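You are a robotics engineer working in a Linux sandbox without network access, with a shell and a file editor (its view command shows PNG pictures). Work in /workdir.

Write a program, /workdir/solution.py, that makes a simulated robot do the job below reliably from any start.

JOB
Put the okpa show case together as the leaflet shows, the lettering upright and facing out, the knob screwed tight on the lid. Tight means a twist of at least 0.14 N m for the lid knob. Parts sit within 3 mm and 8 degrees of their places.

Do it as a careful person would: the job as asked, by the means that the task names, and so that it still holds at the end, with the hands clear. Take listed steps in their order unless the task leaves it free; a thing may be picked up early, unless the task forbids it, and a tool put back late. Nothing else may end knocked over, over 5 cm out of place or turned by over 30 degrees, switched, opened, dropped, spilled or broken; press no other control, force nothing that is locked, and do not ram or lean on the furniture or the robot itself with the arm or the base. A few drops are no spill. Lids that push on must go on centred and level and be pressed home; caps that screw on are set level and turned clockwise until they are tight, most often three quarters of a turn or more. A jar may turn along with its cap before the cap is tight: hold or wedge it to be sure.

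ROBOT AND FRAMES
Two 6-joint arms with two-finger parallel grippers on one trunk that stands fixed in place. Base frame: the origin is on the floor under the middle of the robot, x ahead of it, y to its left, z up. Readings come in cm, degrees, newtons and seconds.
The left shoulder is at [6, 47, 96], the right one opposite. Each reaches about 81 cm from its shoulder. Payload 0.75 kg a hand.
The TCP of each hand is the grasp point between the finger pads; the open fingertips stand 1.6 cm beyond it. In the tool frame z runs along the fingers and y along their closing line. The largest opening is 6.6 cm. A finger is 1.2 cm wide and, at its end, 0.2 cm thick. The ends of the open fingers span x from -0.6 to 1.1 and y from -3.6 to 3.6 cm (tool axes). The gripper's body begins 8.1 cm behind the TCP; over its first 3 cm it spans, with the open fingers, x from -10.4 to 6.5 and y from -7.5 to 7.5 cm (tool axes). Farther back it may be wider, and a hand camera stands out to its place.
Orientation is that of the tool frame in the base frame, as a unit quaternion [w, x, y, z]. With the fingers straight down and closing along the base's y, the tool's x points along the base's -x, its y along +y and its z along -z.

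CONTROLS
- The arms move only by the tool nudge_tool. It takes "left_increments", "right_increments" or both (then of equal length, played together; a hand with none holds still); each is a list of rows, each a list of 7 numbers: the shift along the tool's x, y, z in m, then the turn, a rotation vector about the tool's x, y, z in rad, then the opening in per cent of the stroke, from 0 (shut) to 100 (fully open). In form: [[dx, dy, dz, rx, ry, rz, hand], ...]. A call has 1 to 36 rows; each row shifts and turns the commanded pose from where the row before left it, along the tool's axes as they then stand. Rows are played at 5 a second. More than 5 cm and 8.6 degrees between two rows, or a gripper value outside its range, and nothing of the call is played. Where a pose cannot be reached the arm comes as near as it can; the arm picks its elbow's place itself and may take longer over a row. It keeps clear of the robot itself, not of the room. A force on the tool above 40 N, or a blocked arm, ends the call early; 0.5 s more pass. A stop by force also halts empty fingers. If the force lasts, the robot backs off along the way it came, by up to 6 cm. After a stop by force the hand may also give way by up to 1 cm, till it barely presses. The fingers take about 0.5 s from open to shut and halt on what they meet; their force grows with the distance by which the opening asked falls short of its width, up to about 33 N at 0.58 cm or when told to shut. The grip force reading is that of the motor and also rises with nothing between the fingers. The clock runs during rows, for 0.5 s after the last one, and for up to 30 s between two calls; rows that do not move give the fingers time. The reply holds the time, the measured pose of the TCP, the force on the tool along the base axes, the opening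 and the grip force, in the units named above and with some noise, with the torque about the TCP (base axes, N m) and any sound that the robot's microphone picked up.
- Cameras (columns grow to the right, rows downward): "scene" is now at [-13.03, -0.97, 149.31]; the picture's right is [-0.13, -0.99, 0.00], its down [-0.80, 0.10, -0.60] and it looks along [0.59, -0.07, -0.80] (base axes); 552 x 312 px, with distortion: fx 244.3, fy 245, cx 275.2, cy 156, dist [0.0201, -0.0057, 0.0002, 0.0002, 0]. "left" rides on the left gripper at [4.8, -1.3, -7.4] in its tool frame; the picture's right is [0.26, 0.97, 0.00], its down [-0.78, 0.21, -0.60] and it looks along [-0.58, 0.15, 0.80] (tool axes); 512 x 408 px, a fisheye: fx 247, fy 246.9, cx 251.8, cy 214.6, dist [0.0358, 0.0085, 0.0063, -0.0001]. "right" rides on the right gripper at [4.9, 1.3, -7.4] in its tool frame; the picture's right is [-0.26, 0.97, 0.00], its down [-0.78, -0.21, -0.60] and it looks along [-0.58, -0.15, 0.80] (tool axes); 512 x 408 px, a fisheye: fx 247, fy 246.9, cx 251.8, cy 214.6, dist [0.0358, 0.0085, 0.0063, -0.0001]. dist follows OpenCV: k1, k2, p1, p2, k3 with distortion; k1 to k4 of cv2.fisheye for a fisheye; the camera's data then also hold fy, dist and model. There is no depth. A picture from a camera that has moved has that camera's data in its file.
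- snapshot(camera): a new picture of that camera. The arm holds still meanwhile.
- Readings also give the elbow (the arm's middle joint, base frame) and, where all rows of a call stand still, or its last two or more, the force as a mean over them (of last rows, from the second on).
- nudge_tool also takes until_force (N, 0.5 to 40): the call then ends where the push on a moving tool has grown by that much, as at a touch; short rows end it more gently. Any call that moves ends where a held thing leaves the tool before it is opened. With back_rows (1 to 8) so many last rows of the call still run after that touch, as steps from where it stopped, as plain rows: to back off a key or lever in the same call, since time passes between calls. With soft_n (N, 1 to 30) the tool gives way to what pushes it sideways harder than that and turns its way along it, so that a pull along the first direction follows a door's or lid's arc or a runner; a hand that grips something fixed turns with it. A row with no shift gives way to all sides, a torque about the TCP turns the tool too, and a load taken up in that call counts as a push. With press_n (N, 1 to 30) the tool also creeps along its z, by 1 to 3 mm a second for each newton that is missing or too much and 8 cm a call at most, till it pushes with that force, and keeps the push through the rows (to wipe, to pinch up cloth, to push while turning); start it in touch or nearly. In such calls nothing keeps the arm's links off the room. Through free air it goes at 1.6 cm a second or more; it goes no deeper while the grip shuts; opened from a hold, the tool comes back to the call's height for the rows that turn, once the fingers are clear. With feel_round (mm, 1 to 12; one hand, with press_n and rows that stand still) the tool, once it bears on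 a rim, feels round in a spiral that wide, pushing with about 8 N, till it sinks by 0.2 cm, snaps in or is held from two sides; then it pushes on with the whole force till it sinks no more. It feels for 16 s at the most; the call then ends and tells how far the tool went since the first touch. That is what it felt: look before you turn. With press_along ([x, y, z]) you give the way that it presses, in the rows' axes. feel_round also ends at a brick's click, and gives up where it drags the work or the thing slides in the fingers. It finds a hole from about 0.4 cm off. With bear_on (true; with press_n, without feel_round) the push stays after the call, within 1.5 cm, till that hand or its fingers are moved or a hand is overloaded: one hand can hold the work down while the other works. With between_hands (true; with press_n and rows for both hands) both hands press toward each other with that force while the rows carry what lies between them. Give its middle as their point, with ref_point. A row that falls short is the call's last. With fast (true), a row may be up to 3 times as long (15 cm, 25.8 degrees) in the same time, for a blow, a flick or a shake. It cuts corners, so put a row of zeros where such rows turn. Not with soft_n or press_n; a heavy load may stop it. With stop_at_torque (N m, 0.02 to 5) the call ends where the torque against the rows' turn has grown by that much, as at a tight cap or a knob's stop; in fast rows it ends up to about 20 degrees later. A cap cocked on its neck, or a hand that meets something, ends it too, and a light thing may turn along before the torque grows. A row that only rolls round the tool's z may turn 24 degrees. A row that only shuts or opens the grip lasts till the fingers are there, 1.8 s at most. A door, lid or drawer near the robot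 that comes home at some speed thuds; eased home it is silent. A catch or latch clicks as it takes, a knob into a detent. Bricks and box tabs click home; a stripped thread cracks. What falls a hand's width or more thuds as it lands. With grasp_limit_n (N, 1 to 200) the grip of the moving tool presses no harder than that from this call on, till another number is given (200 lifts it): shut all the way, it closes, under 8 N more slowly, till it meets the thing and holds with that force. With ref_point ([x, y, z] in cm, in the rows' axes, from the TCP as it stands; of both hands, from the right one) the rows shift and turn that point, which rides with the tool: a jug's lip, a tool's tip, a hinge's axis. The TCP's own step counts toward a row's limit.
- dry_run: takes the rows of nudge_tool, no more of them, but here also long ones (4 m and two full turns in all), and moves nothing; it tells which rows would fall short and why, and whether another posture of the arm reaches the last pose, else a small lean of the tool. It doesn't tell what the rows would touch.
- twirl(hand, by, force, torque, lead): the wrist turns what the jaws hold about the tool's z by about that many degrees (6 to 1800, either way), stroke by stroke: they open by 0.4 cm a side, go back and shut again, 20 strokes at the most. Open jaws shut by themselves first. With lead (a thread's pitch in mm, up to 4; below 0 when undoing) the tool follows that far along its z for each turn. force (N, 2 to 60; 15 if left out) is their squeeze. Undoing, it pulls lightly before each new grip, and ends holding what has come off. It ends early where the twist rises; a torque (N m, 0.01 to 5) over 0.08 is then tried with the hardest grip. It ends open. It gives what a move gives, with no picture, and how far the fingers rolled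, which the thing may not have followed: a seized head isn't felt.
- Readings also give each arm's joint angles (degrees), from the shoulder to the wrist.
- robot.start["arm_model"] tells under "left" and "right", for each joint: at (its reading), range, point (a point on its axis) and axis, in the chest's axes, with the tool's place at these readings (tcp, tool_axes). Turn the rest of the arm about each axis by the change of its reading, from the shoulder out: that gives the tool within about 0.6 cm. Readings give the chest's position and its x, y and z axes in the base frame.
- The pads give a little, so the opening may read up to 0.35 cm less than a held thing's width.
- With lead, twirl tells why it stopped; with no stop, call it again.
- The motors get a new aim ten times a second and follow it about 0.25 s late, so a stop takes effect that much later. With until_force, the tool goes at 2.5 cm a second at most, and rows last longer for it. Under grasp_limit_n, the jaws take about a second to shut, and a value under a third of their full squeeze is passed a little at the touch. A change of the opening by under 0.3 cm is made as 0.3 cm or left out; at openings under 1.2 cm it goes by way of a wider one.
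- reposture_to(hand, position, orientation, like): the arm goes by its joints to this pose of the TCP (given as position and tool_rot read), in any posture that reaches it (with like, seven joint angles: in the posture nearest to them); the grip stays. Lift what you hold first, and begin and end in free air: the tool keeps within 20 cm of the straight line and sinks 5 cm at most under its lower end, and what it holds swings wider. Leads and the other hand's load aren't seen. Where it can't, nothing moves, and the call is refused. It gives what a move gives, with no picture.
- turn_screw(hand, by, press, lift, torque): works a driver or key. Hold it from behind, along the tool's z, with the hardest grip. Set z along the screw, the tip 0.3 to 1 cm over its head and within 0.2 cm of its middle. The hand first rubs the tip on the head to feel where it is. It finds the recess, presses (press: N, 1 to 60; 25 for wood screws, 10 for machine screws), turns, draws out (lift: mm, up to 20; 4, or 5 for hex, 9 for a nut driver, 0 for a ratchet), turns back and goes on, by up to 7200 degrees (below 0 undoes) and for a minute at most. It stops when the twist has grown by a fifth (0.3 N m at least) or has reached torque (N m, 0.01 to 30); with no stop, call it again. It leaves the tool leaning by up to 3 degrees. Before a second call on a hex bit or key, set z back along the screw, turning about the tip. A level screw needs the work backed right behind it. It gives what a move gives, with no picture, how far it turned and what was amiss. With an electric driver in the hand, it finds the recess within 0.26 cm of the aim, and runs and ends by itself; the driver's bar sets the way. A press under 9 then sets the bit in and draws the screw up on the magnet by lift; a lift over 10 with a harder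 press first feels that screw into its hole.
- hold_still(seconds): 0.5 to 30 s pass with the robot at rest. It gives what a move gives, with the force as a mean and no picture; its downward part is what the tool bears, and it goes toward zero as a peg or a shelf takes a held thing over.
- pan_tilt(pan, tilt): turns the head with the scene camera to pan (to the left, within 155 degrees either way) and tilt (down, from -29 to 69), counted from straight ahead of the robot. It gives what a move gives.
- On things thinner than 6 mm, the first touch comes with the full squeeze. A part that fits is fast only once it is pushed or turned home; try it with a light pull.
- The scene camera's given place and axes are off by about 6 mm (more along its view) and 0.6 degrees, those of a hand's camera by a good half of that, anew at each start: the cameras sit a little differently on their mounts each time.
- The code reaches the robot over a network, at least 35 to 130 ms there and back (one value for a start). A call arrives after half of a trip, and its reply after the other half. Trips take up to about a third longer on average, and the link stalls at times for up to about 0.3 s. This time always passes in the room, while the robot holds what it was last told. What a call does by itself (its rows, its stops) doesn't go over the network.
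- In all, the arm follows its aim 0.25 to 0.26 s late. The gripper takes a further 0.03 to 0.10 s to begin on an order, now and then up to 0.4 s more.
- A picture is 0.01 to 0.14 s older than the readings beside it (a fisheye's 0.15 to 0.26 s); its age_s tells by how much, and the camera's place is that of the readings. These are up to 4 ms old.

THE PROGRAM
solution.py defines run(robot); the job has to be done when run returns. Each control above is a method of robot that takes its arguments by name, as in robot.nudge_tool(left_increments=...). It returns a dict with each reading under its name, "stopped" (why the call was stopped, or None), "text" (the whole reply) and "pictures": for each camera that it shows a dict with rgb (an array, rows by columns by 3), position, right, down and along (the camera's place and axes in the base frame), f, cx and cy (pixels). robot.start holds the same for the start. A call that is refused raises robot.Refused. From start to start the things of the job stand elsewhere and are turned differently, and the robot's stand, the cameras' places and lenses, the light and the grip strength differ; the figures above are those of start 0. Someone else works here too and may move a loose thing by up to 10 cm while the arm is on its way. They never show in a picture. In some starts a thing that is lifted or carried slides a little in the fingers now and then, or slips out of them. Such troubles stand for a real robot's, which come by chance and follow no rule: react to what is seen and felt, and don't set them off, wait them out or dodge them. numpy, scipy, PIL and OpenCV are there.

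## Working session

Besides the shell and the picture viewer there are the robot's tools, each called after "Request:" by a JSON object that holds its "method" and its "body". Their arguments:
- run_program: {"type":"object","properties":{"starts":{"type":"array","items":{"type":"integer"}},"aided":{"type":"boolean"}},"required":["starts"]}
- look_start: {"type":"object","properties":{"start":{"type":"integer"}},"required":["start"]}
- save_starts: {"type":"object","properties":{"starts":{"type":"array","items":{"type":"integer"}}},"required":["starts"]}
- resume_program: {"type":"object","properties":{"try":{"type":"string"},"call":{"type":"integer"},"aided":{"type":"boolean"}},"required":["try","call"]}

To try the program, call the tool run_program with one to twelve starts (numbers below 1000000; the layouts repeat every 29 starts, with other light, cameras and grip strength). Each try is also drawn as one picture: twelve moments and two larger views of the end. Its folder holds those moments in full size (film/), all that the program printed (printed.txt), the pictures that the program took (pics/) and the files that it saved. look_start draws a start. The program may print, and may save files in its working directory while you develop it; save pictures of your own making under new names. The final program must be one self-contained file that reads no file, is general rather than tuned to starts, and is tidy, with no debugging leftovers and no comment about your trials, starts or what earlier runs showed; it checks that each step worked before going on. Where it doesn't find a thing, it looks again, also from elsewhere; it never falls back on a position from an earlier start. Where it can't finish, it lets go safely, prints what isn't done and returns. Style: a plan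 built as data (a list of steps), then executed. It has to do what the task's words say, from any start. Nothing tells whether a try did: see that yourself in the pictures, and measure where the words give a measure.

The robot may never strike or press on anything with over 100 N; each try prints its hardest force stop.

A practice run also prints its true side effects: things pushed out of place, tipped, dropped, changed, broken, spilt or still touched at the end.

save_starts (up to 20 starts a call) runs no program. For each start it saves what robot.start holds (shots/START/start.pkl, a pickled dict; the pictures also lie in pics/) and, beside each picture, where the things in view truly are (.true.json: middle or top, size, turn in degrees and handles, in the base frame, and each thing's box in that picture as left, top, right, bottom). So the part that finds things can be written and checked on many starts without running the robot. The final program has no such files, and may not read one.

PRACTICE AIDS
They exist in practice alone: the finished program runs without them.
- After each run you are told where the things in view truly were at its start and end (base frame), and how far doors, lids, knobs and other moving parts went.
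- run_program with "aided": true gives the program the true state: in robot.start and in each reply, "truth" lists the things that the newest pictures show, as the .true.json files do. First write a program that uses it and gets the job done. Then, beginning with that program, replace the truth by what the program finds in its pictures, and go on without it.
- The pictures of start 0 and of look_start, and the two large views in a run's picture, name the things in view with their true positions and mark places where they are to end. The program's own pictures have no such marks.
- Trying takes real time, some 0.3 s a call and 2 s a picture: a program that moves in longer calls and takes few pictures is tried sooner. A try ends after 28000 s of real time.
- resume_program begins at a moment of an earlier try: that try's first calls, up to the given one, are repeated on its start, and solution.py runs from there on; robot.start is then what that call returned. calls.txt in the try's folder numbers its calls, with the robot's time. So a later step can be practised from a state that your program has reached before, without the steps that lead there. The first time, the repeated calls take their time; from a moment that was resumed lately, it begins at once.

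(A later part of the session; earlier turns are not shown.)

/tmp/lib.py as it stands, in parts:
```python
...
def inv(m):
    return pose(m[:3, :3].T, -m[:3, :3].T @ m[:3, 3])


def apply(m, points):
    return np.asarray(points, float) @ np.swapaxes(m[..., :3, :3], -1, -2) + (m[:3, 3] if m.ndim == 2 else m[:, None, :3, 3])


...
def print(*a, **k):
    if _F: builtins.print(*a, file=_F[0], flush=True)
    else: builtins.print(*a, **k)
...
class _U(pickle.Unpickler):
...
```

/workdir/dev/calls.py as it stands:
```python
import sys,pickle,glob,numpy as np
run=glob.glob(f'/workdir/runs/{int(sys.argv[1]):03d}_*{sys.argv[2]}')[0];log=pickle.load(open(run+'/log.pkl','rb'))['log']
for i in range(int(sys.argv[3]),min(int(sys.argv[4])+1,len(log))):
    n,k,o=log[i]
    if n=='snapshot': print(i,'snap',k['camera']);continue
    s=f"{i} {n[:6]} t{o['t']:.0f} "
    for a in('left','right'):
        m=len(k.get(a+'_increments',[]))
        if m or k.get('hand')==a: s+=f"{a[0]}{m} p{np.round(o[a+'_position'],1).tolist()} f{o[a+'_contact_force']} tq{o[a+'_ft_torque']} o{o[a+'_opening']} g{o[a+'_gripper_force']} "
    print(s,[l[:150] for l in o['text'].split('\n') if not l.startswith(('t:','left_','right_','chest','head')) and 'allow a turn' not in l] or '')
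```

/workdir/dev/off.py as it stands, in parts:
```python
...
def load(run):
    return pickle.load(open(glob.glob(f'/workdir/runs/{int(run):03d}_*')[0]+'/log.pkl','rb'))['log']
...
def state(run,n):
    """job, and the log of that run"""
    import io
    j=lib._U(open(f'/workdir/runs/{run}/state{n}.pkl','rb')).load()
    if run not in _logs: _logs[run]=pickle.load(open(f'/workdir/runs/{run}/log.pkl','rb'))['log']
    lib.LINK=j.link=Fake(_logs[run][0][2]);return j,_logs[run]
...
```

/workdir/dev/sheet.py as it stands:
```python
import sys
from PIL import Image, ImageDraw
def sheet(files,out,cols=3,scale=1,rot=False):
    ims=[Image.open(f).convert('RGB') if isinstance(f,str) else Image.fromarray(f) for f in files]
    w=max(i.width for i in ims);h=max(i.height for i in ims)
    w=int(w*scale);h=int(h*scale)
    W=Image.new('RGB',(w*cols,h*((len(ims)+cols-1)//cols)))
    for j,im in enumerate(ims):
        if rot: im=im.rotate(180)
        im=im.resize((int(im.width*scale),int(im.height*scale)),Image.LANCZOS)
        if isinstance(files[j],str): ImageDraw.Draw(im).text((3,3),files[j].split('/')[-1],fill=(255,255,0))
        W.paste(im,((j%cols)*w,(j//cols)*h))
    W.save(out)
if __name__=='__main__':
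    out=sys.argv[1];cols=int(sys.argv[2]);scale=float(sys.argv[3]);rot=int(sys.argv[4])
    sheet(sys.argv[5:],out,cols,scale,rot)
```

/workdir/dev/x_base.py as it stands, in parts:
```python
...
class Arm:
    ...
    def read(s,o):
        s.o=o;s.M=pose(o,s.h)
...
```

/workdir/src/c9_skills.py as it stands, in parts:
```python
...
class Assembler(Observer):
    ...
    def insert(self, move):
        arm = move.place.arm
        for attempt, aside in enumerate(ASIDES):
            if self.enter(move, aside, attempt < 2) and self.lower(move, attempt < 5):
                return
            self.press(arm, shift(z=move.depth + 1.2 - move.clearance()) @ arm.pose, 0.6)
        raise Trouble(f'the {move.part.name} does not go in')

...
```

```bash
cd /workdir; grep -h "tips" runs/02[56]_start*/dev.txt | head -50; head -60 runs/026_start46/dev.txt | cut -c1-220
```

```text
  tips [11.23  7.81  1.59] [-11.34   7.77   1.67]
  tips [-11.41   7.72   1.51] [11.58 -7.94  1.54]
  tips [11.33 -8.24  1.61] [-11.21   7.9    1.56]
  tips [-11.47   7.82   1.55] [11.69 -8.    1.47]
  tips [11.45  7.81  1.52] [-11.21   7.92   1.6 ]
  tips [-10.95   7.66   2.89] [-11.08  -7.55   1.73]
  tips [-11.25   7.82   1.95] [-11.32  -7.52   1.52]
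  tips [11.74  7.75  2.13] [-11.44  -7.77   1.56]
  tips [11.2   7.78  1.67] [-11.26   7.86   1.86]
  tips [-11.28   7.85   1.56] [-11.22  -7.67   1.76]
  tips [-11.4    7.83   1.59] [-11.43  -7.84   1.84]
  tips [11.76  7.77  1.51] [11.79 -7.65  1.75]
  tips [11.72  7.94  1.6 ] [12.01 -7.45  1.85]
  tips [11.8   7.8   1.73] [-11.3   -7.81   1.53]
  tips [11.66  7.68  1.72] [-11.43   8.2    1.53]
  tips [-11.26   8.23   2.04] [11.38 -7.79  1.47]
  tips [11.29  7.84  1.61] [-11.37  -8.18   1.47]
  tips [11.5   7.71  1.79] [-11.36   7.91   1.5 ]
  tips [11.68  7.87  1.57] [-11.34  -7.92   1.61]
  tips [-11.08   7.64   2.68] [11.66 -7.79  1.63]
  tips [-11.12   7.72   2.63] [11.72 -7.92  1.53]
  tips [-11.27   7.77   2.67] [11.64 -7.85  1.49]
  tips [-11.16   7.61   2.64] [11.7  -7.74  1.65]
  tips [-11.09   7.63   2.61] [11.75 -7.72  1.62]
  tips [-11.05   7.46   2.69] [11.69 -7.71  1.61]
  tips [-11.53   7.85   1.94] [11.67 -7.84  1.47]
  tips [11.77  7.85  1.61] [-11.3   -7.86   1.8 ]
  tips [11.77  7.79  1.91] [-11.33  -7.78   2.8 ]
  tips [11.77  7.93  1.59] [-11.15  -7.65   2.81]
  tips [11.69  7.78  1.81] [-11.2   -7.74   2.76]
  tips [11.87  7.59  2.54] [-11.1   -7.83   2.77]
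  tips [11.76  7.8   1.81] [-11.15  -7.78   2.7 ]
  tips [11.63  7.82  1.89] [-11.13  -7.73   2.68]
  tips [11.73  7.81  1.89] [-11.24  -7.79   2.7 ]
  tips [11.71  7.83  1.76] [-11.04  -7.67   2.75]
  tips [11.77  7.97  1.48] [-11.24  -7.8    2.78]
  tips [-11.43   7.91   1.68] [-11.33  -7.85   1.53]
  tips [-11.25   7.84   1.46] [-11.31  -7.42   1.72]
  tips [11.59  7.75  1.79] [-11.36  -7.9    1.54]
  tips [-11.34   7.61   1.62] [-11.34  -7.92   1.48]
  tips [-11.31   7.84   1.59] [11.72 -7.83  1.62]
  tips [-11.34   7.83   1.55] [-11.24  -7.86   1.62]
  locate post board [(array([47.8, 35.8,  0. ,  0. ,  0. , -3.2]), '0.83')]
  locate pane board [(array([ 45.8, -29.2,   0. ,   0. ,   0. ,   5.3]), '1.24')]
  locate plinth [(array([45. ,  3.5,  0. ,  0. ,  0. , 18. ]), '1.60')]
  locate top frame [(array([42.3, 36.3,  0.9,  0. ,  0. , 87. ]), '1.00')]
  locate leaflet [(array([66.5,  0. ,  0. ,  0. ,  0. , -2. ]), '0.96')]
  locate lid [(array([ 38. , -29.2,   0.9,   0. ,   0. ,  96. ]), '0.88')]
  locate knob [(array([58.8 , 20.8 ,  0.85,  0.  ,  0.  ,  0.  ]), '0.99')]
DONE 12 find the parts cpu 8
   see 14 l post board 0.75 18 False
   see 16 l post board 0.73 19 False
  tips [11.77  7.79  1.91] [-11.33  -7.78   2.8 ]
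draw the plinth within reach: a fingertip is not in its socket
TROUBLE 25 ['draw_plinth']
   see 32 l post board 0.70 19 False
  tips [11.77  7.93  1.59] [-11.15  -7.65   2.81]
draw the plinth within reach: a fingertip is not in its socket
TROUBLE 41 ['draw_plinth']
   see 46 l post board 0.04 1 False
   see 48 l post board 0.07 2 False
   wide 51 r lid same 0.79 [ 0.19 -0.11 -0.   -0.09 -0.13  0.26]
   wide 53 r pane board same 0.96 [ 0.02 -0.14 -0.   -0.1   0.03  0.27]
  tips [11.69  7.78  1.81] [-11.2   -7.74   2.76]
draw the plinth within reach: a fingertip is not in its socket
TROUBLE 56 ['draw_plinth']
   see 61 l post board 0.17 5 False
   wide 63 l post board same 0.75 [-0.21 -0.17 -0.09 -0.08  0.17 -0.2 ]
   wide 66 r top frame same 1.00 [-0.1   0.35 -0.14  0.01  0.11  0.16]
  tips [11.87  7.59  2.54] [-11.1   -7.83   2.77]
draw the plinth within reach: a fingertip is not in its socket
TROUBLE 71 ['draw_plinth']
   see 76 l post board 0.78 18 False
   see 78 l post board 0.76 19 False
   wide 83 r lid same 0.79 [ 0.23  0.02  0.03 -0.01 -0.14  0.26]
  tips [11.76  7.8   1.81] [-11.15  -7.78   2.7 ]
draw the plinth within reach: a fingertip is not in its socket
TROUBLE 88 ['draw_plinth']
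   see 93 l post board 0.83 19 False
  tips [11.63  7.82  1.89] [-11.13  -7.73   2.68]
draw the plinth within reach: a fingertip is not in its socket
TROUBLE 103 ['draw_plinth']
   see 108 l post board 0.67 18 False
   see 110 l post board 0.75 18 False
  tips [11.73  7.81  1.89] [-11.24  -7.79   2.7 ]
draw the plinth within reach: a fingertip is not in its socket
TROUBLE 118 ['draw_plinth']
   see 123 l post board 0.48 13 False
   wide 125 l post board same 0.80 [-0.11  0.04 -0.03  0.03  0.1   0.02]
  tips [11.71  7.83  1.76] [-11.04  -7.67   2.75]
draw the plinth within reach: a fingertip is not in its socket
TROUBLE 133 ['draw_plinth']
   see 138 l post board 0.72 18 False
   wide 143 r top frame same 1.00 [ 0.02  0.33 -0.07 -0.01  0.05  0.12]
   wide 145 r pane board same 0.93 [ 0.02 -0.08 -0.   -0.09  0.03  0.43]
  tips [11.77  7.97  1.48] [-11.24  -7.8    2.78]
draw the plinth within reach: a fingertip is not in its socket
TROUBLE 148 ['draw_plinth']
Not done: draw the plinth within reach; stand post 1 in the plinth; stand post 2 in the plinth; stand post 3 in the plinth; stand post 4 in the plinth; slide in short pane 1; slide in short pane 2; slide in the plain lon
```

```bash
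cd /workdir; python3 dev/calls.py 26 start46 13 26 | cut -c1-260; cat dev/lv.py | head -40; cat dev/off.py; cat dev/exp.sh; cat dev/common.py; cat dev/tail.py
```

```text
13 nudge_ t27 l11 p[54.4, 14.8, 83.6] f[-4.5, 1.6, 0.8] tq[0.06, 0.05, 0.01] o0.0 g25.9  
14 snap left
15 nudge_ t29 l5 p[54.3, 15.5, 80.3] f[0.0, 0.0, 1.8] tq[0.05, 0.03, 0.06] o0.0 g25.9  
16 snap left
17 nudge_ t31 l3 p[54.7, 15.3, 78.9] f[-4.8, 3.1, 2.9] tq[0.0, 0.04, -0.01] o0.0 g26.0  
18 nudge_ t32 l2 p[54.7, 15.5, 78.9] f[4.5, -3.8, -1.8] tq[0.01, 0.01, 0.04] o0.0 g25.9  
19 nudge_ t34 r10 p[38.4, -6.2, 83.3] f[-3.2, -2.8, 0.1] tq[0.0, 0.06, 0.04] o0.0 g25.7  
20 snap right
21 nudge_ t36 r5 p[38.6, -6.6, 80.1] f[0.6, 0.5, 0.5] tq[-0.07, 0.05, -0.01] o0.0 g26.2  
22 snap right
23 nudge_ t38 r3 p[38.7, -6.5, 78.9] f[-0.8, -2.2, 1.2] tq[-0.01, 0.04, 0.04] o0.0 g25.5  
24 nudge_ t40 l6 p[55.0, 15.3, 77.6] f[-6.8, 4.7, 5.7] tq[0.03, 0.06, -0.04] o0.0 g25.3  
25 nudge_ t42 r6 p[38.8, -6.2, 78.4] f[-9.4, -10.9, 19.7] tq[-0.24, 0.16, -0.03] o0.0 g25.8  
26 hold_s t43  
"""lv.py RUN cols scale [-o] call[:x0,y0,x1,y1] ...  (hand pictures turned by 180)"""
import sys,pickle,cv2,numpy as np; sys.path.insert(0,'/workdir/dev')
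from sheet import sheet
import glob
run=sys.argv[1]
if not run.startswith('runs'): run=glob.glob(f'/workdir/runs/{int(run):03d}_*')[0]
D=pickle.load(open(run+'/log.pkl','rb'));log=D['log']
args=sys.argv[4:];ov='-o' in args;args=[a for a in args if a!='-o']
if not args: print([(i,k['camera'][0]) for i,(n,k,o) in enumerate(log) if n=='snapshot']);sys.exit()
ims=[];sc=float(sys.argv[3])
for a in args:
    i,_,box=a.partition(':');i=int(i);n,k,o=log[i];cam=k['camera'];im=o['pictures'][cam]['rgb'].copy();H,W=im.shape[:2]
    if cam!='scene': im=im[::-1,::-1].copy()
    x0,y0,x1,y1=map(int,box.split(',')) if box else (0,0,W,H)
    s=sc if not box else sc*512/(x1-x0)
    im=cv2.resize(im[y0:y1,x0:x1],None,fx=s,fy=s,interpolation=cv2.INTER_CUBIC if s>1 else cv2.INTER_AREA)
    if ov:
        for m,c,t,uv,f,good in D['seen']:
            if m==i and uv is not None:
                if cam!='scene': uv=np.array([W-1,H-1])-uv
                for u,g in zip((uv-[x0,y0]+.5)*s-.5,f): cv2.circle(im,(int(u[0]+.5),int(u[1]+.5)),1,((0,255,0) if good else (255,255,0)) if g else (255,0,0),-1)
    cv2.putText(im,f'{i}{cam[0]}',(3,14),0,.5,(255,255,0));ims.append(im)
sheet(ims,'/workdir/pics/a.png',int(sys.argv[2]),1)
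"""offline helpers: exec the development build and walk a log"""
import glob,pickle,sys,os
os.chdir('/workdir');sys.path.insert(0,'/workdir/dev')
_src=''.join(open(f).read() for f in sorted(glob.glob('src/c*.py'))+['dev/common.py','dev/tail.py'])
open('/tmp/lib.py','w').write(_src);sys.path.insert(0,'/tmp')
import lib
from lib import *
from builtins import print
from sheet import sheet
def load(run):
    return pickle.load(open(glob.glob(f'/workdir/runs/{int(run):03d}_*')[0]+'/log.pkl','rb'))['log']
class Fake:
    Refused=Exception
    def __init__(s,start): s.start=start;s.log=[0]
def offline(log):
    lib.LINK=Fake(log[0][2]);lib.VERBOSE=0;World.seen=World.jumped=lambda *a:None
    return Robot(lib.LINK)
def overlay(pic,C,shape,solids=(),scale=2,box=None,col=(0,255,0),img=None,spacing=3):
    if img is None: img=cv2.resize(pic.rgb.astype(np.uint8),None,fx=scale,fy=scale,interpolation=cv2.INTER_CUBIC)
    p=probes(shape,C,pic,solids,spacing)
    if p is not None:
        for u in (pic.project(apply(inv(C),p.point))+.5)*scale-.5: cv2.circle(img,(int(u[0]+.5),int(u[1]+.5)),0 if scale<3 else 1,col,-1)
    return img
def dims(make,d,views,its=8,sd=.15,verbose=True):
    """views: (picture, C, cov, other solids)"""
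    d=np.array(d,float);d0=d.copy()
    for it in range(its):
        H=np.eye(len(d))/sd**2;g=-(d-d0)/sd**2;sh=make(d);st=[];out=[]
        for pic,C,cov,sol in views:
            so=sol+[box_planes(*b) for b in sh.screens]
            m=match(pic,sh,C,cov,so)
            if m is None or m.found.sum()<10: out.append(None);continue
            out.append(m);p=m.probe;px,n,offs,G,L=scan(pic,m.camera,p,3);e,q=nearest_edges(offs,G,L)
            t=np.array([np.linalg.norm(x-sh.edges[k].start)/np.linalg.norm(sh.edges[k].end-sh.edges[k].start) for x,k in zip(p.point,p.edge)])
            def pr(s,x):
                P=np.array([s.edges[k].start*(1-u)+s.edges[k].end*u for k,u in zip(p.edge,t)]);return (pic.project(apply(inv(m.camera@exp(x)),P))*n).sum(1)
            b=pr(sh,np.zeros(6));Jd=np.array([pr(make(d+1e-4*v),np.zeros(6))-b for v in np.eye(len(d))]).T/1e-4;Jc=np.array([pr(sh,1e-5*v)-b for v in np.eye(6)]).T/1e-5
            w=np.minimum(1,8/np.bincount(p.edge)[p.edge])*q**2/(1+(e/(1.5 if it<3 else .7))**2)**2/.3**2;pri=np.linalg.inv(cov)
            Hc=Jc.T@(Jc*w[:,None])+pri;Xc=Jc.T@(Jd*w[:,None])
            H+=Jd.T@(Jd*w[:,None])-Xc.T@np.linalg.solve(Hc,Xc);g+=Jd.T@(w*e)-Xc.T@np.linalg.solve(Hc,Jc.T@(w*e)-pri@log(inv(C)@m.camera))
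            st.append((m.share,np.sqrt(np.mean(e[m.found]**2))))
        d=d+np.linalg.solve(H,g)
        if verbose and it in(0,its-2,its-1): print(np.round(d,3).tolist(),np.mean(st,0),len(st))
    print(' sd',np.round(np.sqrt(np.diag(np.linalg.inv(H))),3).tolist());return d,out

_logs={}
def state(run,n):
    """job, and the log of that run"""
    import io
    j=lib._U(open(f'/workdir/runs/{run}/state{n}.pkl','rb')).load()
    if run not in _logs: _logs[run]=pickle.load(open(f'/workdir/runs/{run}/log.pkl','rb'))['log']
    lib.LINK=j.link=Fake(_logs[run][0][2]);return j,_logs[run]
def picture_at(log,n):
    while log[n][0]!='snapshot': n-=1
    c=log[n][1]['camera'];return Picture(log[n][2]['pictures'][c]),c
#!/bin/bash
# exp.sh RUNDIR CALL EXP: development build that starts from a saved state
cd /workdir
python3 - "$1" "$2" <<'P' > /tmp/blob.py
import sys,zlib,base64
print('BLOB=%r;CALL=%s'%(base64.b85encode(zlib.compress(open(f'runs/{sys.argv[1]}/state{sys.argv[2]}.pkl','rb').read())),sys.argv[2]))
P
./build.sh /tmp/blob.py $3
def truths(o):
    out=[]
    for t in o.get('truth') or []:
        if 'size' in t and not any(u['name']==t['name'] and u['centre']==t['centre'] for u in out): out.append(t)
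    return out
def aided_things(r):
    w=r.world;T=truths(r.link.start);table=Thing(w,'table',None,shift(0,0,74),spread(.001,.001,.05,.01,.01,.01))
    out={}
    def add(n,t,sh,yaw=0): out[n]=Thing(w,n,table,flat(*t['centre'][:2],t['foot_top_z'][0]-74,t['yaw']+yaw),spread(.05,.05,.05,.05,.05,.4),sh)
    g=lambda n:[t for t in T if t['name']==n]
    for n,k,sh in(('plinth','show case plinth',plinth_shape()),('frame','top frame',frame_shape()),('lid','show case lid',lid_shape()),('knob','lid knob',knob_shape()),('front','lettered pane',pane_shape(LONG_PANE)),('back','long plain pane',pane_shape(LONG_PANE))):
        if g(k): add(n,g(k)[0],sh)
    for i,t in enumerate(sorted(g('corner post'),key=lambda t:t['centre'][1])): add(f'post{i}',t,post_shape())
    for i,t in enumerate(sorted(g('short pane'),key=lambda t:t['centre'][0])): add(f'short{i}',t,pane_shape(SHORT_PANE))
    out['table']=table
    return out
def jgo(r,arm,*tools):
    for t in tools: assert stretch(t,arm.side)<59.8,(stretch(t,arm.side),P6(t))
    r.follow({arm:paced([inverse(arm.read,arm.side)]+[arm.posture(t) for t in tools],arm.side)})
def at(x,y,z,az=0,tilt=0,roll=0): return shift(x,y,z)@pointing(az,tilt,roll)
def settle(r,arm,goal,n=3,tol=.12):
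    for i in range(n):
        d=D6(goal,arm.pose)
        if np.linalg.norm(d[:3])<tol and np.linalg.norm(d[3:])<.6: break
        r.glide(arm,goal,.7)
    print('  settle',arm.name,i,D6(goal,arm.pose))
def r2(d): d=np.radians(d);return np.array([[np.cos(d),-np.sin(d)],[np.sin(d),np.cos(d)]])
def aided_init(j,T,tight=False):
    g=lambda n:[t for t in T if t['name']==n];w=j.world;cov=spread(.1,.1,.02,.03,.03,.6)
    ps=sorted(g('corner post'),key=lambda t:t['centre'][1]);ya=ps[0]['yaw']
    L=np.mean([p['centre'][:2] for p in ps],0)-r2(ya)@[12.55,1.5];w.put(j.boards[0],j.table,flat(*L,0,ya),cov)
    p=g('lettered pane')[0];yb=p['yaw']+90;R=np.array(p['centre'][:2])-r2(yb)@[3.6,0];w.put(j.boards[1],j.table,flat(*R,0,yb),cov)
    for n,x in(('show case plinth',j.plinth),('top frame',j.frame),('show case lid',j.lid),('lid knob',j.knob)):
        t=g(n)[0];w.put(x,j.table,flat(*t['centre'][:2],t['foot_top_z'][0]-74,t['yaw']),cov)
    w.put(j.leaflet,j.table,flat((L[0]+R[0])/2+21,(L[1]+R[1])/2,0,0),cov)
def describe(t):
    if t is None: return 'NONE'
    def gs(h):
        g=h.grasp;return '%s tilt %.0f%s at %s c%.1f%s'%(h.arm.name[0],np.degrees(np.arccos(-g[2,2].clip(-1,1))),'^' if g[2,0]>.01 else '',np.round(g[:3,3],1),h.cost,' drop %.0f'%h.drop if h.drop else '')
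    return '%-13s cost %.1f seat %s | '%(t.part.name,t.cost,None if t.seat is None else np.round(t.seat[:2,3],1))+gs(t.pick)+(' c%.1f d%.0f'%(t.place.cost,t.place.drop) if t.relay is None else ' => '+gs(t.place)+' via %s'%np.round(P6(t.relay)[[0,1,5]]))
def tr(link,part):
    T=[u for u in truths(link.last) if part.name.split()[-1] in u['name'] and 'board' not in u['name']]
    T=sorted(T,key=lambda u:np.linalg.norm(np.array(u['centre'][:2])-part.pose[:2,3]))[:1]
    return [{k:v for k,v in u.items() if k not in('box','size')} for u in T]
def errs(j,T):
    out='';g=lambda n:[t for t in T if t['name']==n]
    for x,n,dy in((j.boards[0],'post board',90),(j.boards[1],'pane board',90),(j.plinth,'show case plinth',0),(j.frame,'top frame',0),(j.lid,'show case lid',0),(j.knob,'lid knob',None)):
        if not x.present: out+=' %s:LOST'%n.split()[-1][:3];continue
        if not g(n): continue
        t=g(n)[0];d=np.linalg.norm(x.pose[:2,3]-t['centre'][:2]);a=0 if dy is None else wrap(heading(x.pose)-t['yaw']-dy,180)
        out+=' %s %.1f,%.0f%s'%(n.replace('show case ','')[:3],d,a,' BAD' if d>2.5 or abs(a)>6 else '')
    return out


# ---- development harness
import pickle, time, os, traceback
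np.set_printoptions(precision=2, suppress=True, linewidth=190)
class Logged:
    def __init__(s, r):
        s.r = r; s.start = r.start; s.Refused = r.Refused; s.log = [('start', {}, r.start)]; s.truth = {}; s.note(r.start)
    def note(s, o):
        s.last = o
        for t in o.get('truth') or []: pass
    def __getattr__(s, n):
        def f(**k):
            o = getattr(s.r, n)(**k); s.log.append((n, k, o)); s.note(o)
            odd = [l for l in o['text'].split('\n') if not l.startswith(('t:', 'left_', 'right_', 'chest', 'head')) and 'allow a turn' not in l]
            if odd and n != 'snapshot' and VERBOSE: print('  !!', len(s.log) - 1, n, o['stopped'], odd)
            return o
        return f
VERBOSE = True
SEEN = []
def _seen(self, picture, camera, thing, result):
    n = len(LINK.log) - 1
    if result is None:
        SEEN.append((n, camera.name, thing.name, None, None, False)); return
    SEEN.append((n, camera.name, thing.name, picture.project(apply(inv(result.camera), result.probe.point)), result.found, result.good))
    if VERBOSE > 1 or not result.good: print('   see', n, camera.name[0], thing.name, '%.2f %d' % (result.share, result.found.sum()), result.good)
def _jumped(self, camera, thing, jump, best):
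    print('   wide', len(LINK.log) - 1, camera.name[0], thing.name, 'same' if jump is thing.local else 'JUMP', '%.2f' % best.share, D6(thing.pose, camera.pose @ inv(best.camera)))
World.seen, World.jumped = _seen, _jumped
def P6(m):
    return np.r_[m[:3, 3], Rotation.from_matrix(m[:3, :3]).as_euler('ZYX', degrees=True)[::-1]]
def D6(a, b):
    c = log(inv(a) @ b); return np.r_[c[:3], np.degrees(c[3:])]
def S6(c):
    return np.sqrt(np.diag(c)) * [1, 1, 1, 57.3, 57.3, 57.3]
import builtins
_F = []
def print(*a, **k):
    if _F: builtins.print(*a, file=_F[0], flush=True)
    else: builtins.print(*a, **k)
_run = run
def run(robot):
    global LINK
    _F.append(open('dev.txt', 'w'))
    LINK = Logged(robot)
    try: globals().get('main', _run)(LINK)
    except Exception as e: print(traceback.format_exc()); builtins.print(len(LINK.log) - 1, repr(e)[:150])
    finally: pickle.dump(dict(log=LINK.log, seen=SEEN), open('log.pkl', 'wb'))
def done(job, step):
    print('DONE', len(LINK.log) - 1, step.task, 'cpu %.0f' % time.process_time())
    for p in job.parts:
        if p.seat is not None and not hasattr(p, 'told'): p.told = 1; print('  truth', tr(LINK, p), P6(p.pose))
    checkpoint(job)
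def troubled(job, step, trouble):
    print('TROUBLE', len(LINK.log) - 1, [f.name for f in traceback.extract_tb(trouble.__traceback__)][1:])
    builtins.print(len(LINK.log) - 1, step.task[:22], '-', str(trouble)[:70])
    checkpoint(job)

import sys, io, types
class _U(pickle.Unpickler):
    def find_class(s, m, n): return globals()[n] if m == 'sol' else super().find_class(m, n)
def checkpoint(j):
    mod = sys.modules.setdefault('sol', types.ModuleType('sol'))
    for n, c in list(globals().items()):
        if isinstance(c, type) and c.__module__ in (__name__, 'sol'): c.__module__ = 'sol'; setattr(mod, n, c)
    link, j.link = j.link, None
    n = len(link.log) - 1 + getattr(j, 'base_call', 0)
    pickle.dump(j, open(f'state{n}.pkl', 'wb')); j.link = link
    pass
def restore(link, blob, n):
    import base64, zlib
    j = _U(io.BytesIO(zlib.decompress(base64.b85decode(blob)))).load(); j.link = link; j.base_call = n
    return j
```

```bash
cd /workdir; cat src/c6_planning.py
```

```text
# ---------------------------------------------------------------------------------------- planning

PLATFORM = block(25, 70, 0, 84, x=-5.5)
TABLE = block(60, 150, -5, 0, x=75)
UPPER_ARM_BOX, FOREARM_BOX = block(5.5, 4.5, -12, 33, x=2.5), block(18, 3.5, -3.5, 3.5, x=15)
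BODY_POINTS = np.vstack([box_points(*box, 2.6) for box in GRIPPER_BOXES])
DETOUR_COST = np.array([8.0, 0.0, 1.5])
FOREARM_POINTS = np.linspace((0, 0, 0), (FOREARM, 0, 0), 8)


def hand_points(opening):
    """Points on the gripper, in the tool frame, and the room that each of them needs."""
    sections = np.array([finger_corners(opening, side) for side in (1, -1)]).reshape(2, 3, 4, 3)
    rings = np.concatenate([np.linspace(sections[:, 0], sections[:, 1], 7), sections[None, :, 2]])
    fingers = np.concatenate([rings, (rings[:, :, :2] + rings[:, :, 2:]) / 2], 2).reshape(-1, 3)
    return np.vstack([fingers, BODY_POINTS]), np.r_[np.interp(fingers[:, 2], (-4.5, 1.5), (0.5, 0.1)), np.full(len(BODY_POINTS), 0.9)]


def gripper_boxes(tool, opening):
    return [(tool, box) for box in GRIPPER_BOXES + [block(2.7, opening / 2 + 3, -8.1, -3), block(1.5, opening / 2 + 1.5, -3, 1.6)]]


def arm_boxes(arm, joints=None):
    frames = arm.frames(arm.joints if joints is None else joints)
    return [(frames[1], UPPER_ARM_BOX), (frames[2], FOREARM_BOX)] + gripper_boxes(frames[-1], arm.opening)


def boxes_of(thing, at=None):
    return [(thing.pose if at is None else at, box) for box in thing.shape.boxes]


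class Space:
    """Boxes, each with its pose, to keep clear of."""

    def __init__(self, boxes):
        self.backs = np.array([inv(at @ shift(*(low + high) / 2)) for at, (low, high) in boxes]).reshape(-1, 4, 4)
        self.halves = np.array([(high - low) / 2 for _, (low, high) in boxes]).reshape(-1, 3)

    def distance(self, points, limit=5.0):
        """For each row of points, the distance of each point from the nearest box."""
        out = np.full(points.shape[:-1], limit)
        middle = points.mean(1)
        radius = np.linalg.norm(points - middle[:, None], axis=2).max(1)
        near = np.linalg.norm(np.maximum(np.abs(apply(self.backs, middle)) - self.halves[:, None], 0), axis=2) < radius + limit
        for back, half, rows in itertools.compress(zip(self.backs, self.halves, near), near.any(1)):
            x, y, z = np.moveaxis(np.abs(apply(back, points[rows])) - half, -1, 0)
            outside = np.sqrt(np.maximum(x, 0) ** 2 + np.maximum(y, 0) ** 2 + np.maximum(z, 0) ** 2)
            out[rows] = np.minimum(out[rows], outside + np.minimum(np.maximum(np.maximum(x, y), z), 0))
        return out

    def drop(self, points):
        """How far these points can be lowered before they meet something."""
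        depths = np.arange(0, 40, 0.25)
        return depths[np.argmax(self.distance(points - depths[:, None, None] * Z).min(1) < 0.15)]

    def hand_room(self, tools, opening):
        points, need = hand_points(opening)
        return (self.distance(apply(np.reshape(tools, (-1, 4, 4)), points)) - need).min(1)

    def room(self, arm, postures, opening, load=None):
        """Spare room round the arm, and round the points of its load, in each posture."""
        frames = arm.frames(np.array(postures))
        room = np.minimum(self.hand_room(frames[-1], opening), self.distance(apply(frames[2], FOREARM_POINTS), 14.0).min(1) - 5.5)
        return room if load is None else np.minimum(room, self.distance(apply(frames[-1], load)).min(1))


def strain(arm, postures):
    """A cost for each posture that is zero in comfort and infinite out of range."""
    q = np.atleast_2d(postures)
    elbow = np.minimum(q[:, 2], q[:, 2] + arm.offsets[2])
    margin = np.min([(elbow - 25) / 26, (150 - q[:, 2]) / 15, (q[:, 1] + 80) / 15, (66 - q[:, 1]) / 10, (q[:, 4] - 12) / 15,
                     (120 - q[:, 4]) / 15, (120 - np.abs(q[:, 3])) / 30, (168 - np.abs(q[:, 5])) / 15, (100 - np.abs(q[:, 0])) / 15], 0)
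    return np.where(margin > 0, 1.5 * (1 - np.minimum(margin, 1)) ** 2 + (np.maximum(42 - elbow, 0) / 7) ** 2, np.inf)


def raised(arm, tool, most):
    """The tool pose lifted by as much of this height as the arm reaches."""
    lifted = (shift(z=height) @ tool for height in np.linspace(most, 0, 8))
    return next((at for at in lifted if stretch(at, arm.side) < REACH + 1.3 and strain(arm, arm.posture(at))[0] < 5), tool)


def vias(arm, tool):
    """Postures near a tool pose: higher, nearer to the shoulder or the robot, and aside in the plane of the pads."""
    ways = [unit(way * [1, 1, 0]) for way in (shoulder(arm.side) - tool[:3, 3], -X, np.cross(tool[:3, 1], Z), np.cross(Z, tool[:3, 1]))]
    moves = [up * Z for up in (5, 10, 17)] + [up * Z + far * way for up in (0, 4, 10, 17) for far in (6, 13, 20) for way in ways]
    return [arm.posture(shift(*move) @ tool) for move in moves if stretch(shift(*move) @ tool, arm.side) < REACH + 0.7]


def route(arm, goal, space, opening, load, margin):
    """Waypoints (postures) from where the arm is to a true tool pose, clear of everything by up to this margin, or None."""
    ends = [inverse(arm.read, arm.side), arm.posture(goal)]
    end_places = forward(np.array(ends), arm.side)[:, :3, 3]
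    end_rooms = space.room(arm, ends, opening, load)

    def clear(postures):
        away = np.linalg.norm(forward(postures, arm.side)[:, None, :3, 3] - end_places, axis=2)
        need = np.minimum(margin, (np.minimum(0.8 * end_rooms, end_rooms - 0.15) + 0.06 * margin * away).min(1))
        return space.room(arm, postures, opening, load) >= need

    def passable(a, b):
        postures = np.linspace(a, b, int(np.abs(b - a).max() / 2.0) + 3)
        return clear(postures[1::5]).all() and clear(postures).all()

    if passable(*ends):
        return ends
    random = np.random.default_rng(1)
    loose = [ends[0] + (ends[1] - ends[0]) * random.uniform(0, 1, 6) + random.normal([0, -12, 5, 0, 0, 0], [14, 14, 16, 15, 18, 15])
             for _ in range(60)]
    nodes = np.array(vias(arm, arm.pose) + vias(arm, goal) + loose)
    nodes = np.vstack([ends, nodes[np.isfinite(strain(arm, nodes)) & clear(nodes)]])
    length = np.linalg.norm((nodes[:, None] - nodes) * [1, 1, 0.7, 0.3, 0.4, 0.2], axis=2) + 6
    if load is not None:
        length += np.maximum(forward(nodes, arm.side)[:, :3, 3] - end_places.max(0), 0) @ DETOUR_COST
    length[0, 1], checked = np.inf, set()
    for _ in range(1500):
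        previous = dijkstra(length, indices=0, return_predecessors=True)[1]
        if previous[1] < 0:
            break
        path = [1]
        while path[0] != 0:
            path.insert(0, previous[path[0]])
        legs = list(zip(path, path[1:]))
        for leg in legs[-1:] + legs[:-1]:
            if leg not in checked and not passable(*nodes[list(leg)]):
                length[leg] = np.inf
                break
            checked.add(leg)
        else:
            return list(nodes[path])
    return None


@dataclass
class Kind:
    """How parts of one kind are held: grasps (tool pose in the part's frame, cost), and sizes."""
    shape: Shape
    grasps: list
    width: float
    opening: float
    stand_depth: float
    seat_depth: float
    give: float
    feet: list
    sights: list
    face: tuple = (0, 0, 0)
    drops: tuple = (0.0,)
    leans: tuple = (0.0,)
    shares: dict = field(default_factory=dict)


def make_kind(shape, grasps, width, opening, *more):
    space = Space([(np.eye(4), box) for box in shape.boxes])
    rooms = space.hand_room([grasp for grasp, _ in grasps], width + 1.3)
    return Kind(shape, [grasp for grasp, room in zip(grasps, rooms) if room > 0], width, opening, *more)


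def slants(azimuths, tilts):
    """Tool orientations and their costs; the camera sees the work best from the low side."""
    return [(pointing(azimuth, tilt, roll), (tilt / 40) ** 2 + 0.3 * bool(roll))
            for azimuth in azimuths for tilt in tilts for roll in (0, 180) if tilt or not roll]


def stacked(outline, *heights):
    return [(x, y, z) for x, y in outline for z in heights]


def post_kind():
    """The shallow, slanted grasps, from either end, are for a post that lies on its side."""
    ways = slants((0, 90, 180, 270), range(0, 71, 10))
    ways += [(slant @ shift(z=-1), cost + 1) for slant, cost in slants((0, 90, 180, 270), range(50, 91, 10))]
    grasps = [(shift(z=height) @ slant, cost + extra) for height, extra in ((12.3, 0.1), (10.5, 0), (7.5, 0.2)) for slant, cost in ways]
    grasps += [(POST_FLIP @ grasp, cost + 1) for grasp, cost in grasps if grasp[2, 2] > -0.8 and grasp[2, 3] > 9]
    return make_kind(post_shape(), grasps, 2 * POST_HALF, 3.8, RACK_TOP - BOARD_TOP, SOCKET_DEPTH, 0.5, oblong(0.8, 0.8),
                     stacked(oblong(1.3, 1.3), SOCKET_DEPTH + 0.1, 4.5, 10))


def pane_kind(half_length):
    grasps = [(shift(x, 0, PANE_HEIGHT - depth) @ slant, cost + extra + (x / 5) ** 2) for depth, extra in ((3.0, 0), (2.2, 0.3), (1.3, 0.8))
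              for x in (0, 1.5, -1.5, 3, -3, 4.5, -4.5) for slant, cost in slants((0, 180), range(0, 61, 10))]
    return make_kind(pane_shape(half_length), grasps, 2 * PANE_HALF, 1.9, COMB_TOP - BOARD_TOP, POST_LENGTH - SOCKET_DEPTH, 0.5,
                     oblong(half_length, 0), stacked(oblong(half_length, 0)[:2], 15, 18, 22) + [(0, 0, 12.6), (0, 0, 6)],
                     Y, (0.0, 1.0, 2.0, 3.0), (0.0, 3.0))


def down_to(height, slant, aside=0.0):
    """A grasp on an upright axis with the fingertips just across it and their lowest point at this height."""
    sine = np.linalg.norm(slant[:2, 2])
    tool = slant @ shift(-max(aside, 0.6 * sine), 0, sine - 1.56)
    return shift(z=height - apply(tool, finger_corners(0, 1)[:4])[:, 2].min()) @ tool


def frame_kind():
    bars = [(shift(x, side * SOCKET_AT[1]), (0, 180), (x / 6) ** 2) for side in (1, -1) for x in (0, 3, -3, 6, -6)]
    bars += [(shift(side * SOCKET_AT[0], y), (90, 270), 0.8 + (y / 5) ** 2) for side in (1, -1) for y in (0, 3, -3)]
    grasps = [(at @ down_to(0.3, slant, 0.3), 2 * cost + extra) for at, azimuths, extra in bars
              for slant, cost in slants(azimuths, range(0, 41, 10))]
    return make_kind(frame_shape(), grasps, CASE_HALF[0] - FRAME_INNER[0], 5.2, 0.5, FRAME_SOCKET, 2.0, oblong(*SOCKET_AT),
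                     stacked(oblong(CASE_HALF[0] + 0.3, CASE_HALF[1] + 0.3), 0, 3))


def lid_kind():
    grasps = [(down_to(LID_PLATE[1] + 0.25, slant, 0.25), cost) for slant, cost in slants(range(0, 360, 15), range(0, 51, 10))]
    return make_kind(lid_shape(), grasps, 2 * BOSS_RADIUS, 4.8, 0.5, LID_PLATE[0], 3.0, oblong(*LID_PLUG),
                     stacked(oblong(*SOCKET_AT), 0.9, 3), Z)


def knob_kind():
    grasps = [(down_to(0.45, slant), cost) for slant, cost in slants(range(0, 360, 18), range(0, 51, 10))]
    return make_kind(knob_shape(), grasps, 2 * KNOB_RADIUS, 5.4, 0.5, STUD_TOP - THREAD_START, 10.0, [(0, 0)],
                     stacked(oblong(1.5, 1.5), -1.6, 0.6, 2.5))


@dataclass
class Hold:
    """A way for one arm to have a part in hand where it rests: let go this far above, and leave by this move."""
    arm: Arm
    grasp: np.ndarray
    cost: float
    exit: np.ndarray
    drop: float = 0.0
    lean: float = 0.0

    def tool(self, rest):
        return rest @ turn('x', self.lean) @ self.grasp


PARTING = shift(z=-7.5)
EXITS = [PARTING] + [shift(side * x, 0, z) for x, z in ((3.5, -4), (0, -4.5), (4.5, -6), (4, -1), (6, -3.5)) for side in ((1, -1) if x else (1,))]


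def hold(arm, kind, grasp, rest, rise, space, drops, lean):
    """The hold with this grasp on a part that rests at this pose and has to rise so far, or None."""
    rest = rest @ turn('x', lean)
    if stretch(shift(z=rise) @ rest @ grasp, arm.side) > REACH + 1.3:
        return None
    itself = Space([(rest, box) for box in kind.shape.boxes])
    for drop in drops:
        tool = shift(z=drop) @ rest @ grasp
        postures = [arm.posture(shift(z=height) @ rest @ grasp) for height in np.linspace(drop, rise, 4)]
        cost = strain(arm, postures).max()
        if not np.isfinite(cost) or np.ptp(postures, axis=0).max() > 60:
            return None
        room, best, least = space.room(arm, postures, kind.opening).min(), None, np.inf
        for way in EXITS if room > 0 else ():
            out = [arm.posture(tool @ shift(*share * way[:3, 3])) for share in (1, 0.35)]
            effort = max(cost, strain(arm, out).max())
            if (effort < least - 0.3 and np.abs(out[0] - postures[0]).max() < 45 and space.room(arm, out, kind.opening).min() > 0
                    and itself.hand_room([tool @ way], kind.width)[0] > 1.2):
                best, least = way, effort
                if least < cost + 0.5:
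                    break
        if best is not None:
            return Hold(arm, grasp, least + 0.35 * drop + 0.6 * max(0.0, 1 - room) + lean / 3, best, drop, lean)
    return None


def sharing(kind, grasp):
    """Which of a kind's grasps leave room for a hand with this one, also as either of them backs off."""
    if grasp.tobytes() not in kind.shares:
        grasps, free = np.array([other for other, _ in kind.grasps]), np.ones(len(kind.grasps), bool)
        for own, others in ((grasp, grasps), (grasp, grasps @ PARTING), (grasp @ PARTING, grasps)):
            free[free] = Space(gripper_boxes(own, kind.opening)).hand_room(others[free], kind.opening) > 0.8
        kind.shares[grasp.tobytes()] = free
    return kind.shares[grasp.tobytes()]


def meeting(kind, giver, taker, space, may_lean):
    """A pose in the air at which one arm can hand a part to the other, or None; leaning, it has both hands pointing down alike."""
    options, (way, middle) = [], (giver.grasp + taker.grasp)[:3, 2:].T / 2
    leaning = shift(z=9) @ pose(Rotation.align_vectors([-Z], [way + 0.01 * X])[0].as_matrix()) @ shift(*-middle)
    for x, y, yaw in itertools.product((30, 37, 44), (-9, 0, 9), range(0, 360, 20)):
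        at = flat(x, y, 93.5, yaw) @ (leaning if may_lean else np.eye(4))
        if max(stretch(at @ h.grasp, h.arm.side) for h in (giver, taker)) < REACH - 1:
            postures = [[h.arm.posture(at @ h.grasp @ way) for way in (np.eye(4), PARTING)] for h in (giver, taker)]
            cost = (44 - x) / 25 + sum(strain(h.arm, q).max() + abs(q[0][3]) / 200 for h, q in zip((giver, taker), postures))
            if np.isfinite(cost):
                options.append((cost, at, postures))
    for cost, at, (giving, taking) in sorted(options, key=lambda option: option[0])[:5]:
        if min(space.room(giver.arm, giving, kind.opening).min(), space.room(taker.arm, taking, kind.opening).min(),
               Space(arm_boxes(giver.arm, giving[0])[:2]).room(taker.arm, taking, kind.opening).min()) > 2:
            return at
    return None


POST_SEATS = [flat(*SOCKET_AT * corner, PLINTH_TOP - SOCKET_DEPTH, 180 + 90 * i) for i, corner in enumerate(CORNERS)]
SHORT_SEATS = [flat(side * SOCKET_AT[0], 0, PLINTH_TOP, side * 90) for side in (1, -1)]
LONG_SEATS = [flat(0, side * SOCKET_AT[1], PLINTH_TOP, 90 + side * 90) for side in (1, -1)]
FRAME_SEAT = shift(z=PLINTH_TOP - SOCKET_DEPTH + POST_LENGTH - FRAME_SOCKET)
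LID_SEAT = shift(z=FRAME_HEIGHT - LID_PLATE[0])
KNOB_SEAT = shift(z=THREAD_START)
HOVER, RELAY_COST = 1.5, 2.5


def upright(grasps):
    return [(grasp, cost) for grasp, cost in grasps if grasp[2, 2] < -0.999]


def reach_cost(side, grasps, places):
    """For each place (an array of poses) a rough cost of having a part in hand there, from the wrist's reach alone."""
    wrists = apply(places, [grasp[:3, 3] - WRIST_TO_TCP * grasp[:3, 2] for grasp, _ in grasps])
    beyond = np.maximum(np.linalg.norm(wrists - shoulder(side), axis=2) - 55, 0)
    return (np.array([cost for _, cost in grasps]) + (beyond / 3) ** 2 + 4 * np.maximum(beyond - 3, 0) ** 2).min(1)


def work_place(plinth, boards, front, facing, jobs):
    """Where on the table the plinth is best reached for all jobs; a job is a list of ways (side, grasps, raised seat, cost)."""
    here = plinth.pose
    places = np.array([flat(x, y, here[2, 3], facing + yaw) for x in front + np.arange(9.6, 22, 0.5)
                       for y in np.arange(-26, 26, 1.0) for yaw in range(-24, 25, 4)])
    corners = apply(places, np.c_[oblong(*CASE_HALF), np.zeros(4)])
    spare = corners[..., 0].min(1) - front
    for board, side in zip(boards, (1, -1)):
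        spare = np.minimum(spare, (-side * apply(inv(board.pose), corners)[..., 1]).min(1) - BOARD_HALF[1] - 0.9)
    usable = spare >= min(0, spare.max())
    places = places[usable]
    cost = 0.01 * np.linalg.norm(places[:, :3, 3] - here[:3, 3], axis=1)
    for ways in jobs:
        cost += np.min([reach_cost(side, grasps, places @ seat) + extra for side, grasps, seat, extra in ways if grasps], 0)
    return places[cost.argmin()]
```

```bash
cd /workdir; python3 dev/lv.py runs/026_start46 2 1.3 -o 20 22 14 16
```

```text
(no output)
```

View /workdir/pics/a.png

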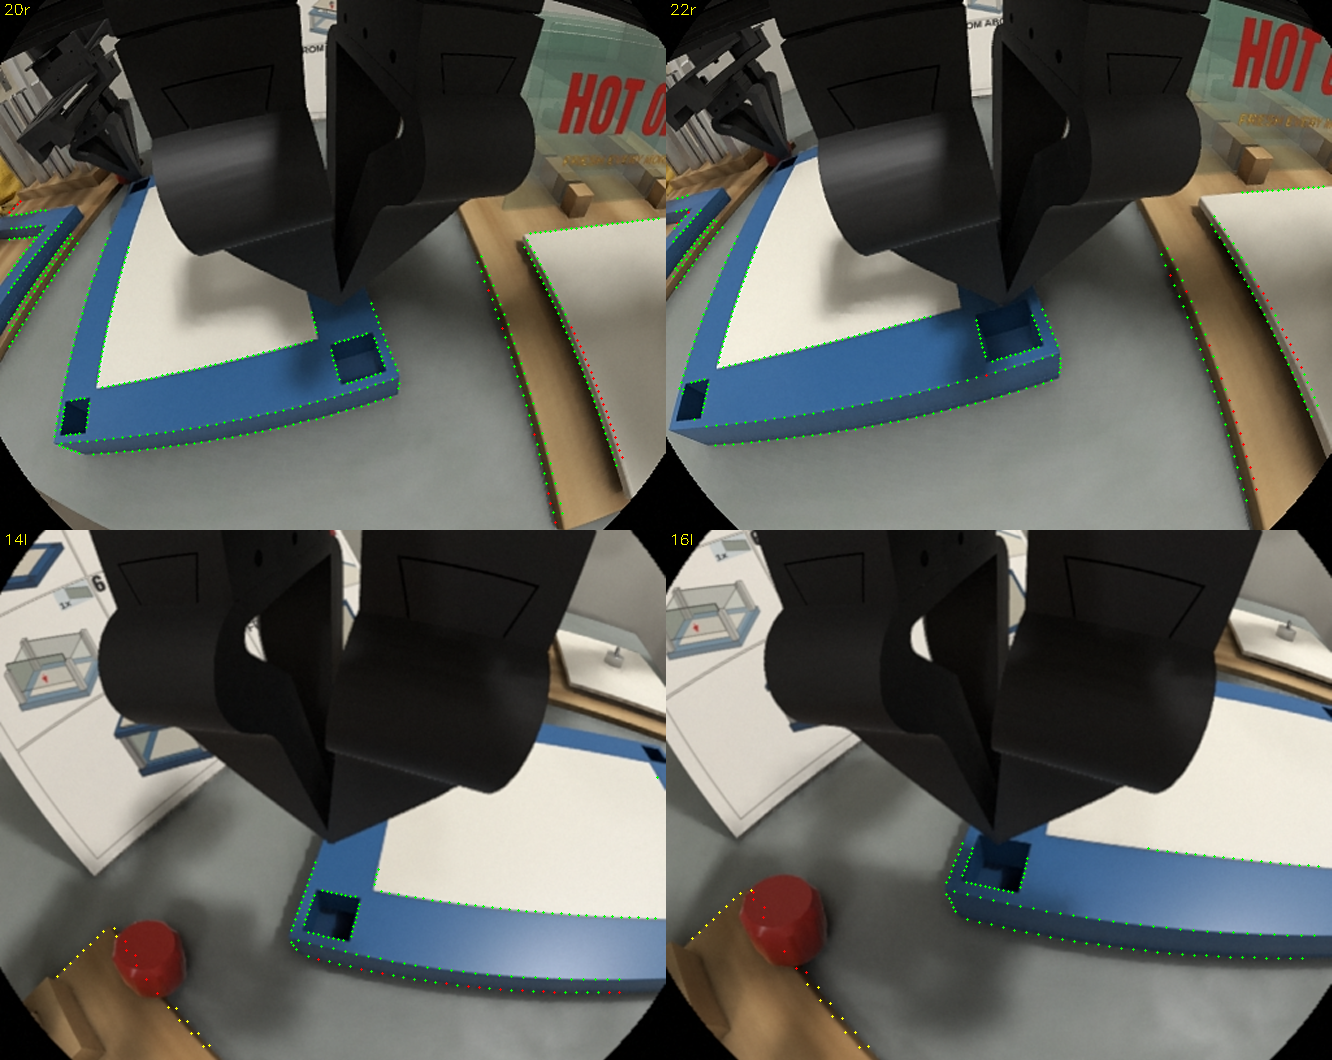

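```bash
cd /workdir; export OMP_NUM_THREADS=1; cat > /tmp/a.py <<'E'
import sys; sys.path.insert(0,'/workdir/dev')
from off import *
import re
for run in sorted(glob.glob('runs/02[56]_start*')):
    ns=sorted(int(re.findall(r'state(\d+)',f)[0]) for f in glob.glob(run+'/state*.pkl'))
    import io
    js=[lib._U(open(f'{run}/state{n}.pkl','rb')).load() for n in (ns[1],ns[-1])]
    out=run[5:]
    for k in (0,1):
        a,b=js[0].arms[k],js[1].arms[k]
        tip=np.array([.35,0,1.56])
        # where the true tip is, in the tool frame as it was believed at first
        out+='  %s %s'%(a.name[0],apply(a.camera.local@inv(b.camera.local),tip)-tip)
    print(out, open(run+'/dev.txt').read().count('not in its socket\nTROUBLE'))
E
python3 /tmp/a.py
```

```text
025_start29  l [ 0.13 -0.09  0.02]  r [ 0.16 -0.01 -0.07] 0
025_start30  l [-0.06 -0.23  0.23]  r [ 0.03  0.06 -0.05] 0
025_start31  l [-0.04 -0.07 -0.12]  r [ 0.21 -0.04 -0.33] 0
025_start32  l [-0.17  0.09  0.05]  r [-0.04 -0.01 -0.1 ] 0
025_start33  l [-0.05  0.06  0.21]  r [ 0.35 -0.17  0.07] 0
025_start34  l [-0.33 -0.22  0.33]  r [0.24 0.27 0.05] 1
025_start35  l [ 0.11 -0.01  0.18]  r [-0.11 -0.21  0.29] 0
025_start36  l [ 0.1  -0.3  -0.18]  r [ 0.23  0.07 -0.07] 0
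025_start37  l [-0.12 -0.25 -0.29]  r [-0.22 -0.44  0.44] 0
025_start38  l [0.06 0.33 0.09]  r [-0.    0.16 -0.17] 0
025_start39  l [-0.03  0.16 -0.51]  r [ 0.11 -0.01  0.06] 0
025_start40  l [-0.07  0.06  0.44]  r [0.06 0.05 0.33] 0
026_start41  l [0.24 0.09 0.16]  r [ 0.04 -0.01  0.16] 0
026_start42  l [0.08 0.02 0.05]  r [0.04 0.09 0.1 ] 0
026_start43  l [ 0.02 -0.06  0.2 ]  r [ 0.17 -0.06 -0.16] 0
026_start44  l [-0.5  -0.06  0.18]  r [ 0.25 -0.09 -0.32] 6
026_start45  l [ 0.19 -0.07 -0.14]  r [-0.23  0.2  -0.02] 0
026_start46  l [0.11 0.02 0.02]  r [ 0.03 -0.13  0.08] 9
026_start47  l [-0.24 -0.23 -0.15]  r [-0.04 -0.02 -0.03] 0
026_start48  l [ 0.19  0.15 -0.08]  r [ 0.31 -0.05  0.03] 0
026_start49  l [-0.06  0.07 -0.02]  r [ 0.   -0.08  0.18] 0
026_start50  l [ 0.09 -0.07  0.09]  r [0.25 0.05 0.02] 0
026_start51  l [ 0.19  0.04 -0.37]  r [ 0.21 -0.   -0.21] 0
026_start52  l [ 0.17  0.14 -0.1 ]  r [-0.08 -0.24  0.16] 0
```

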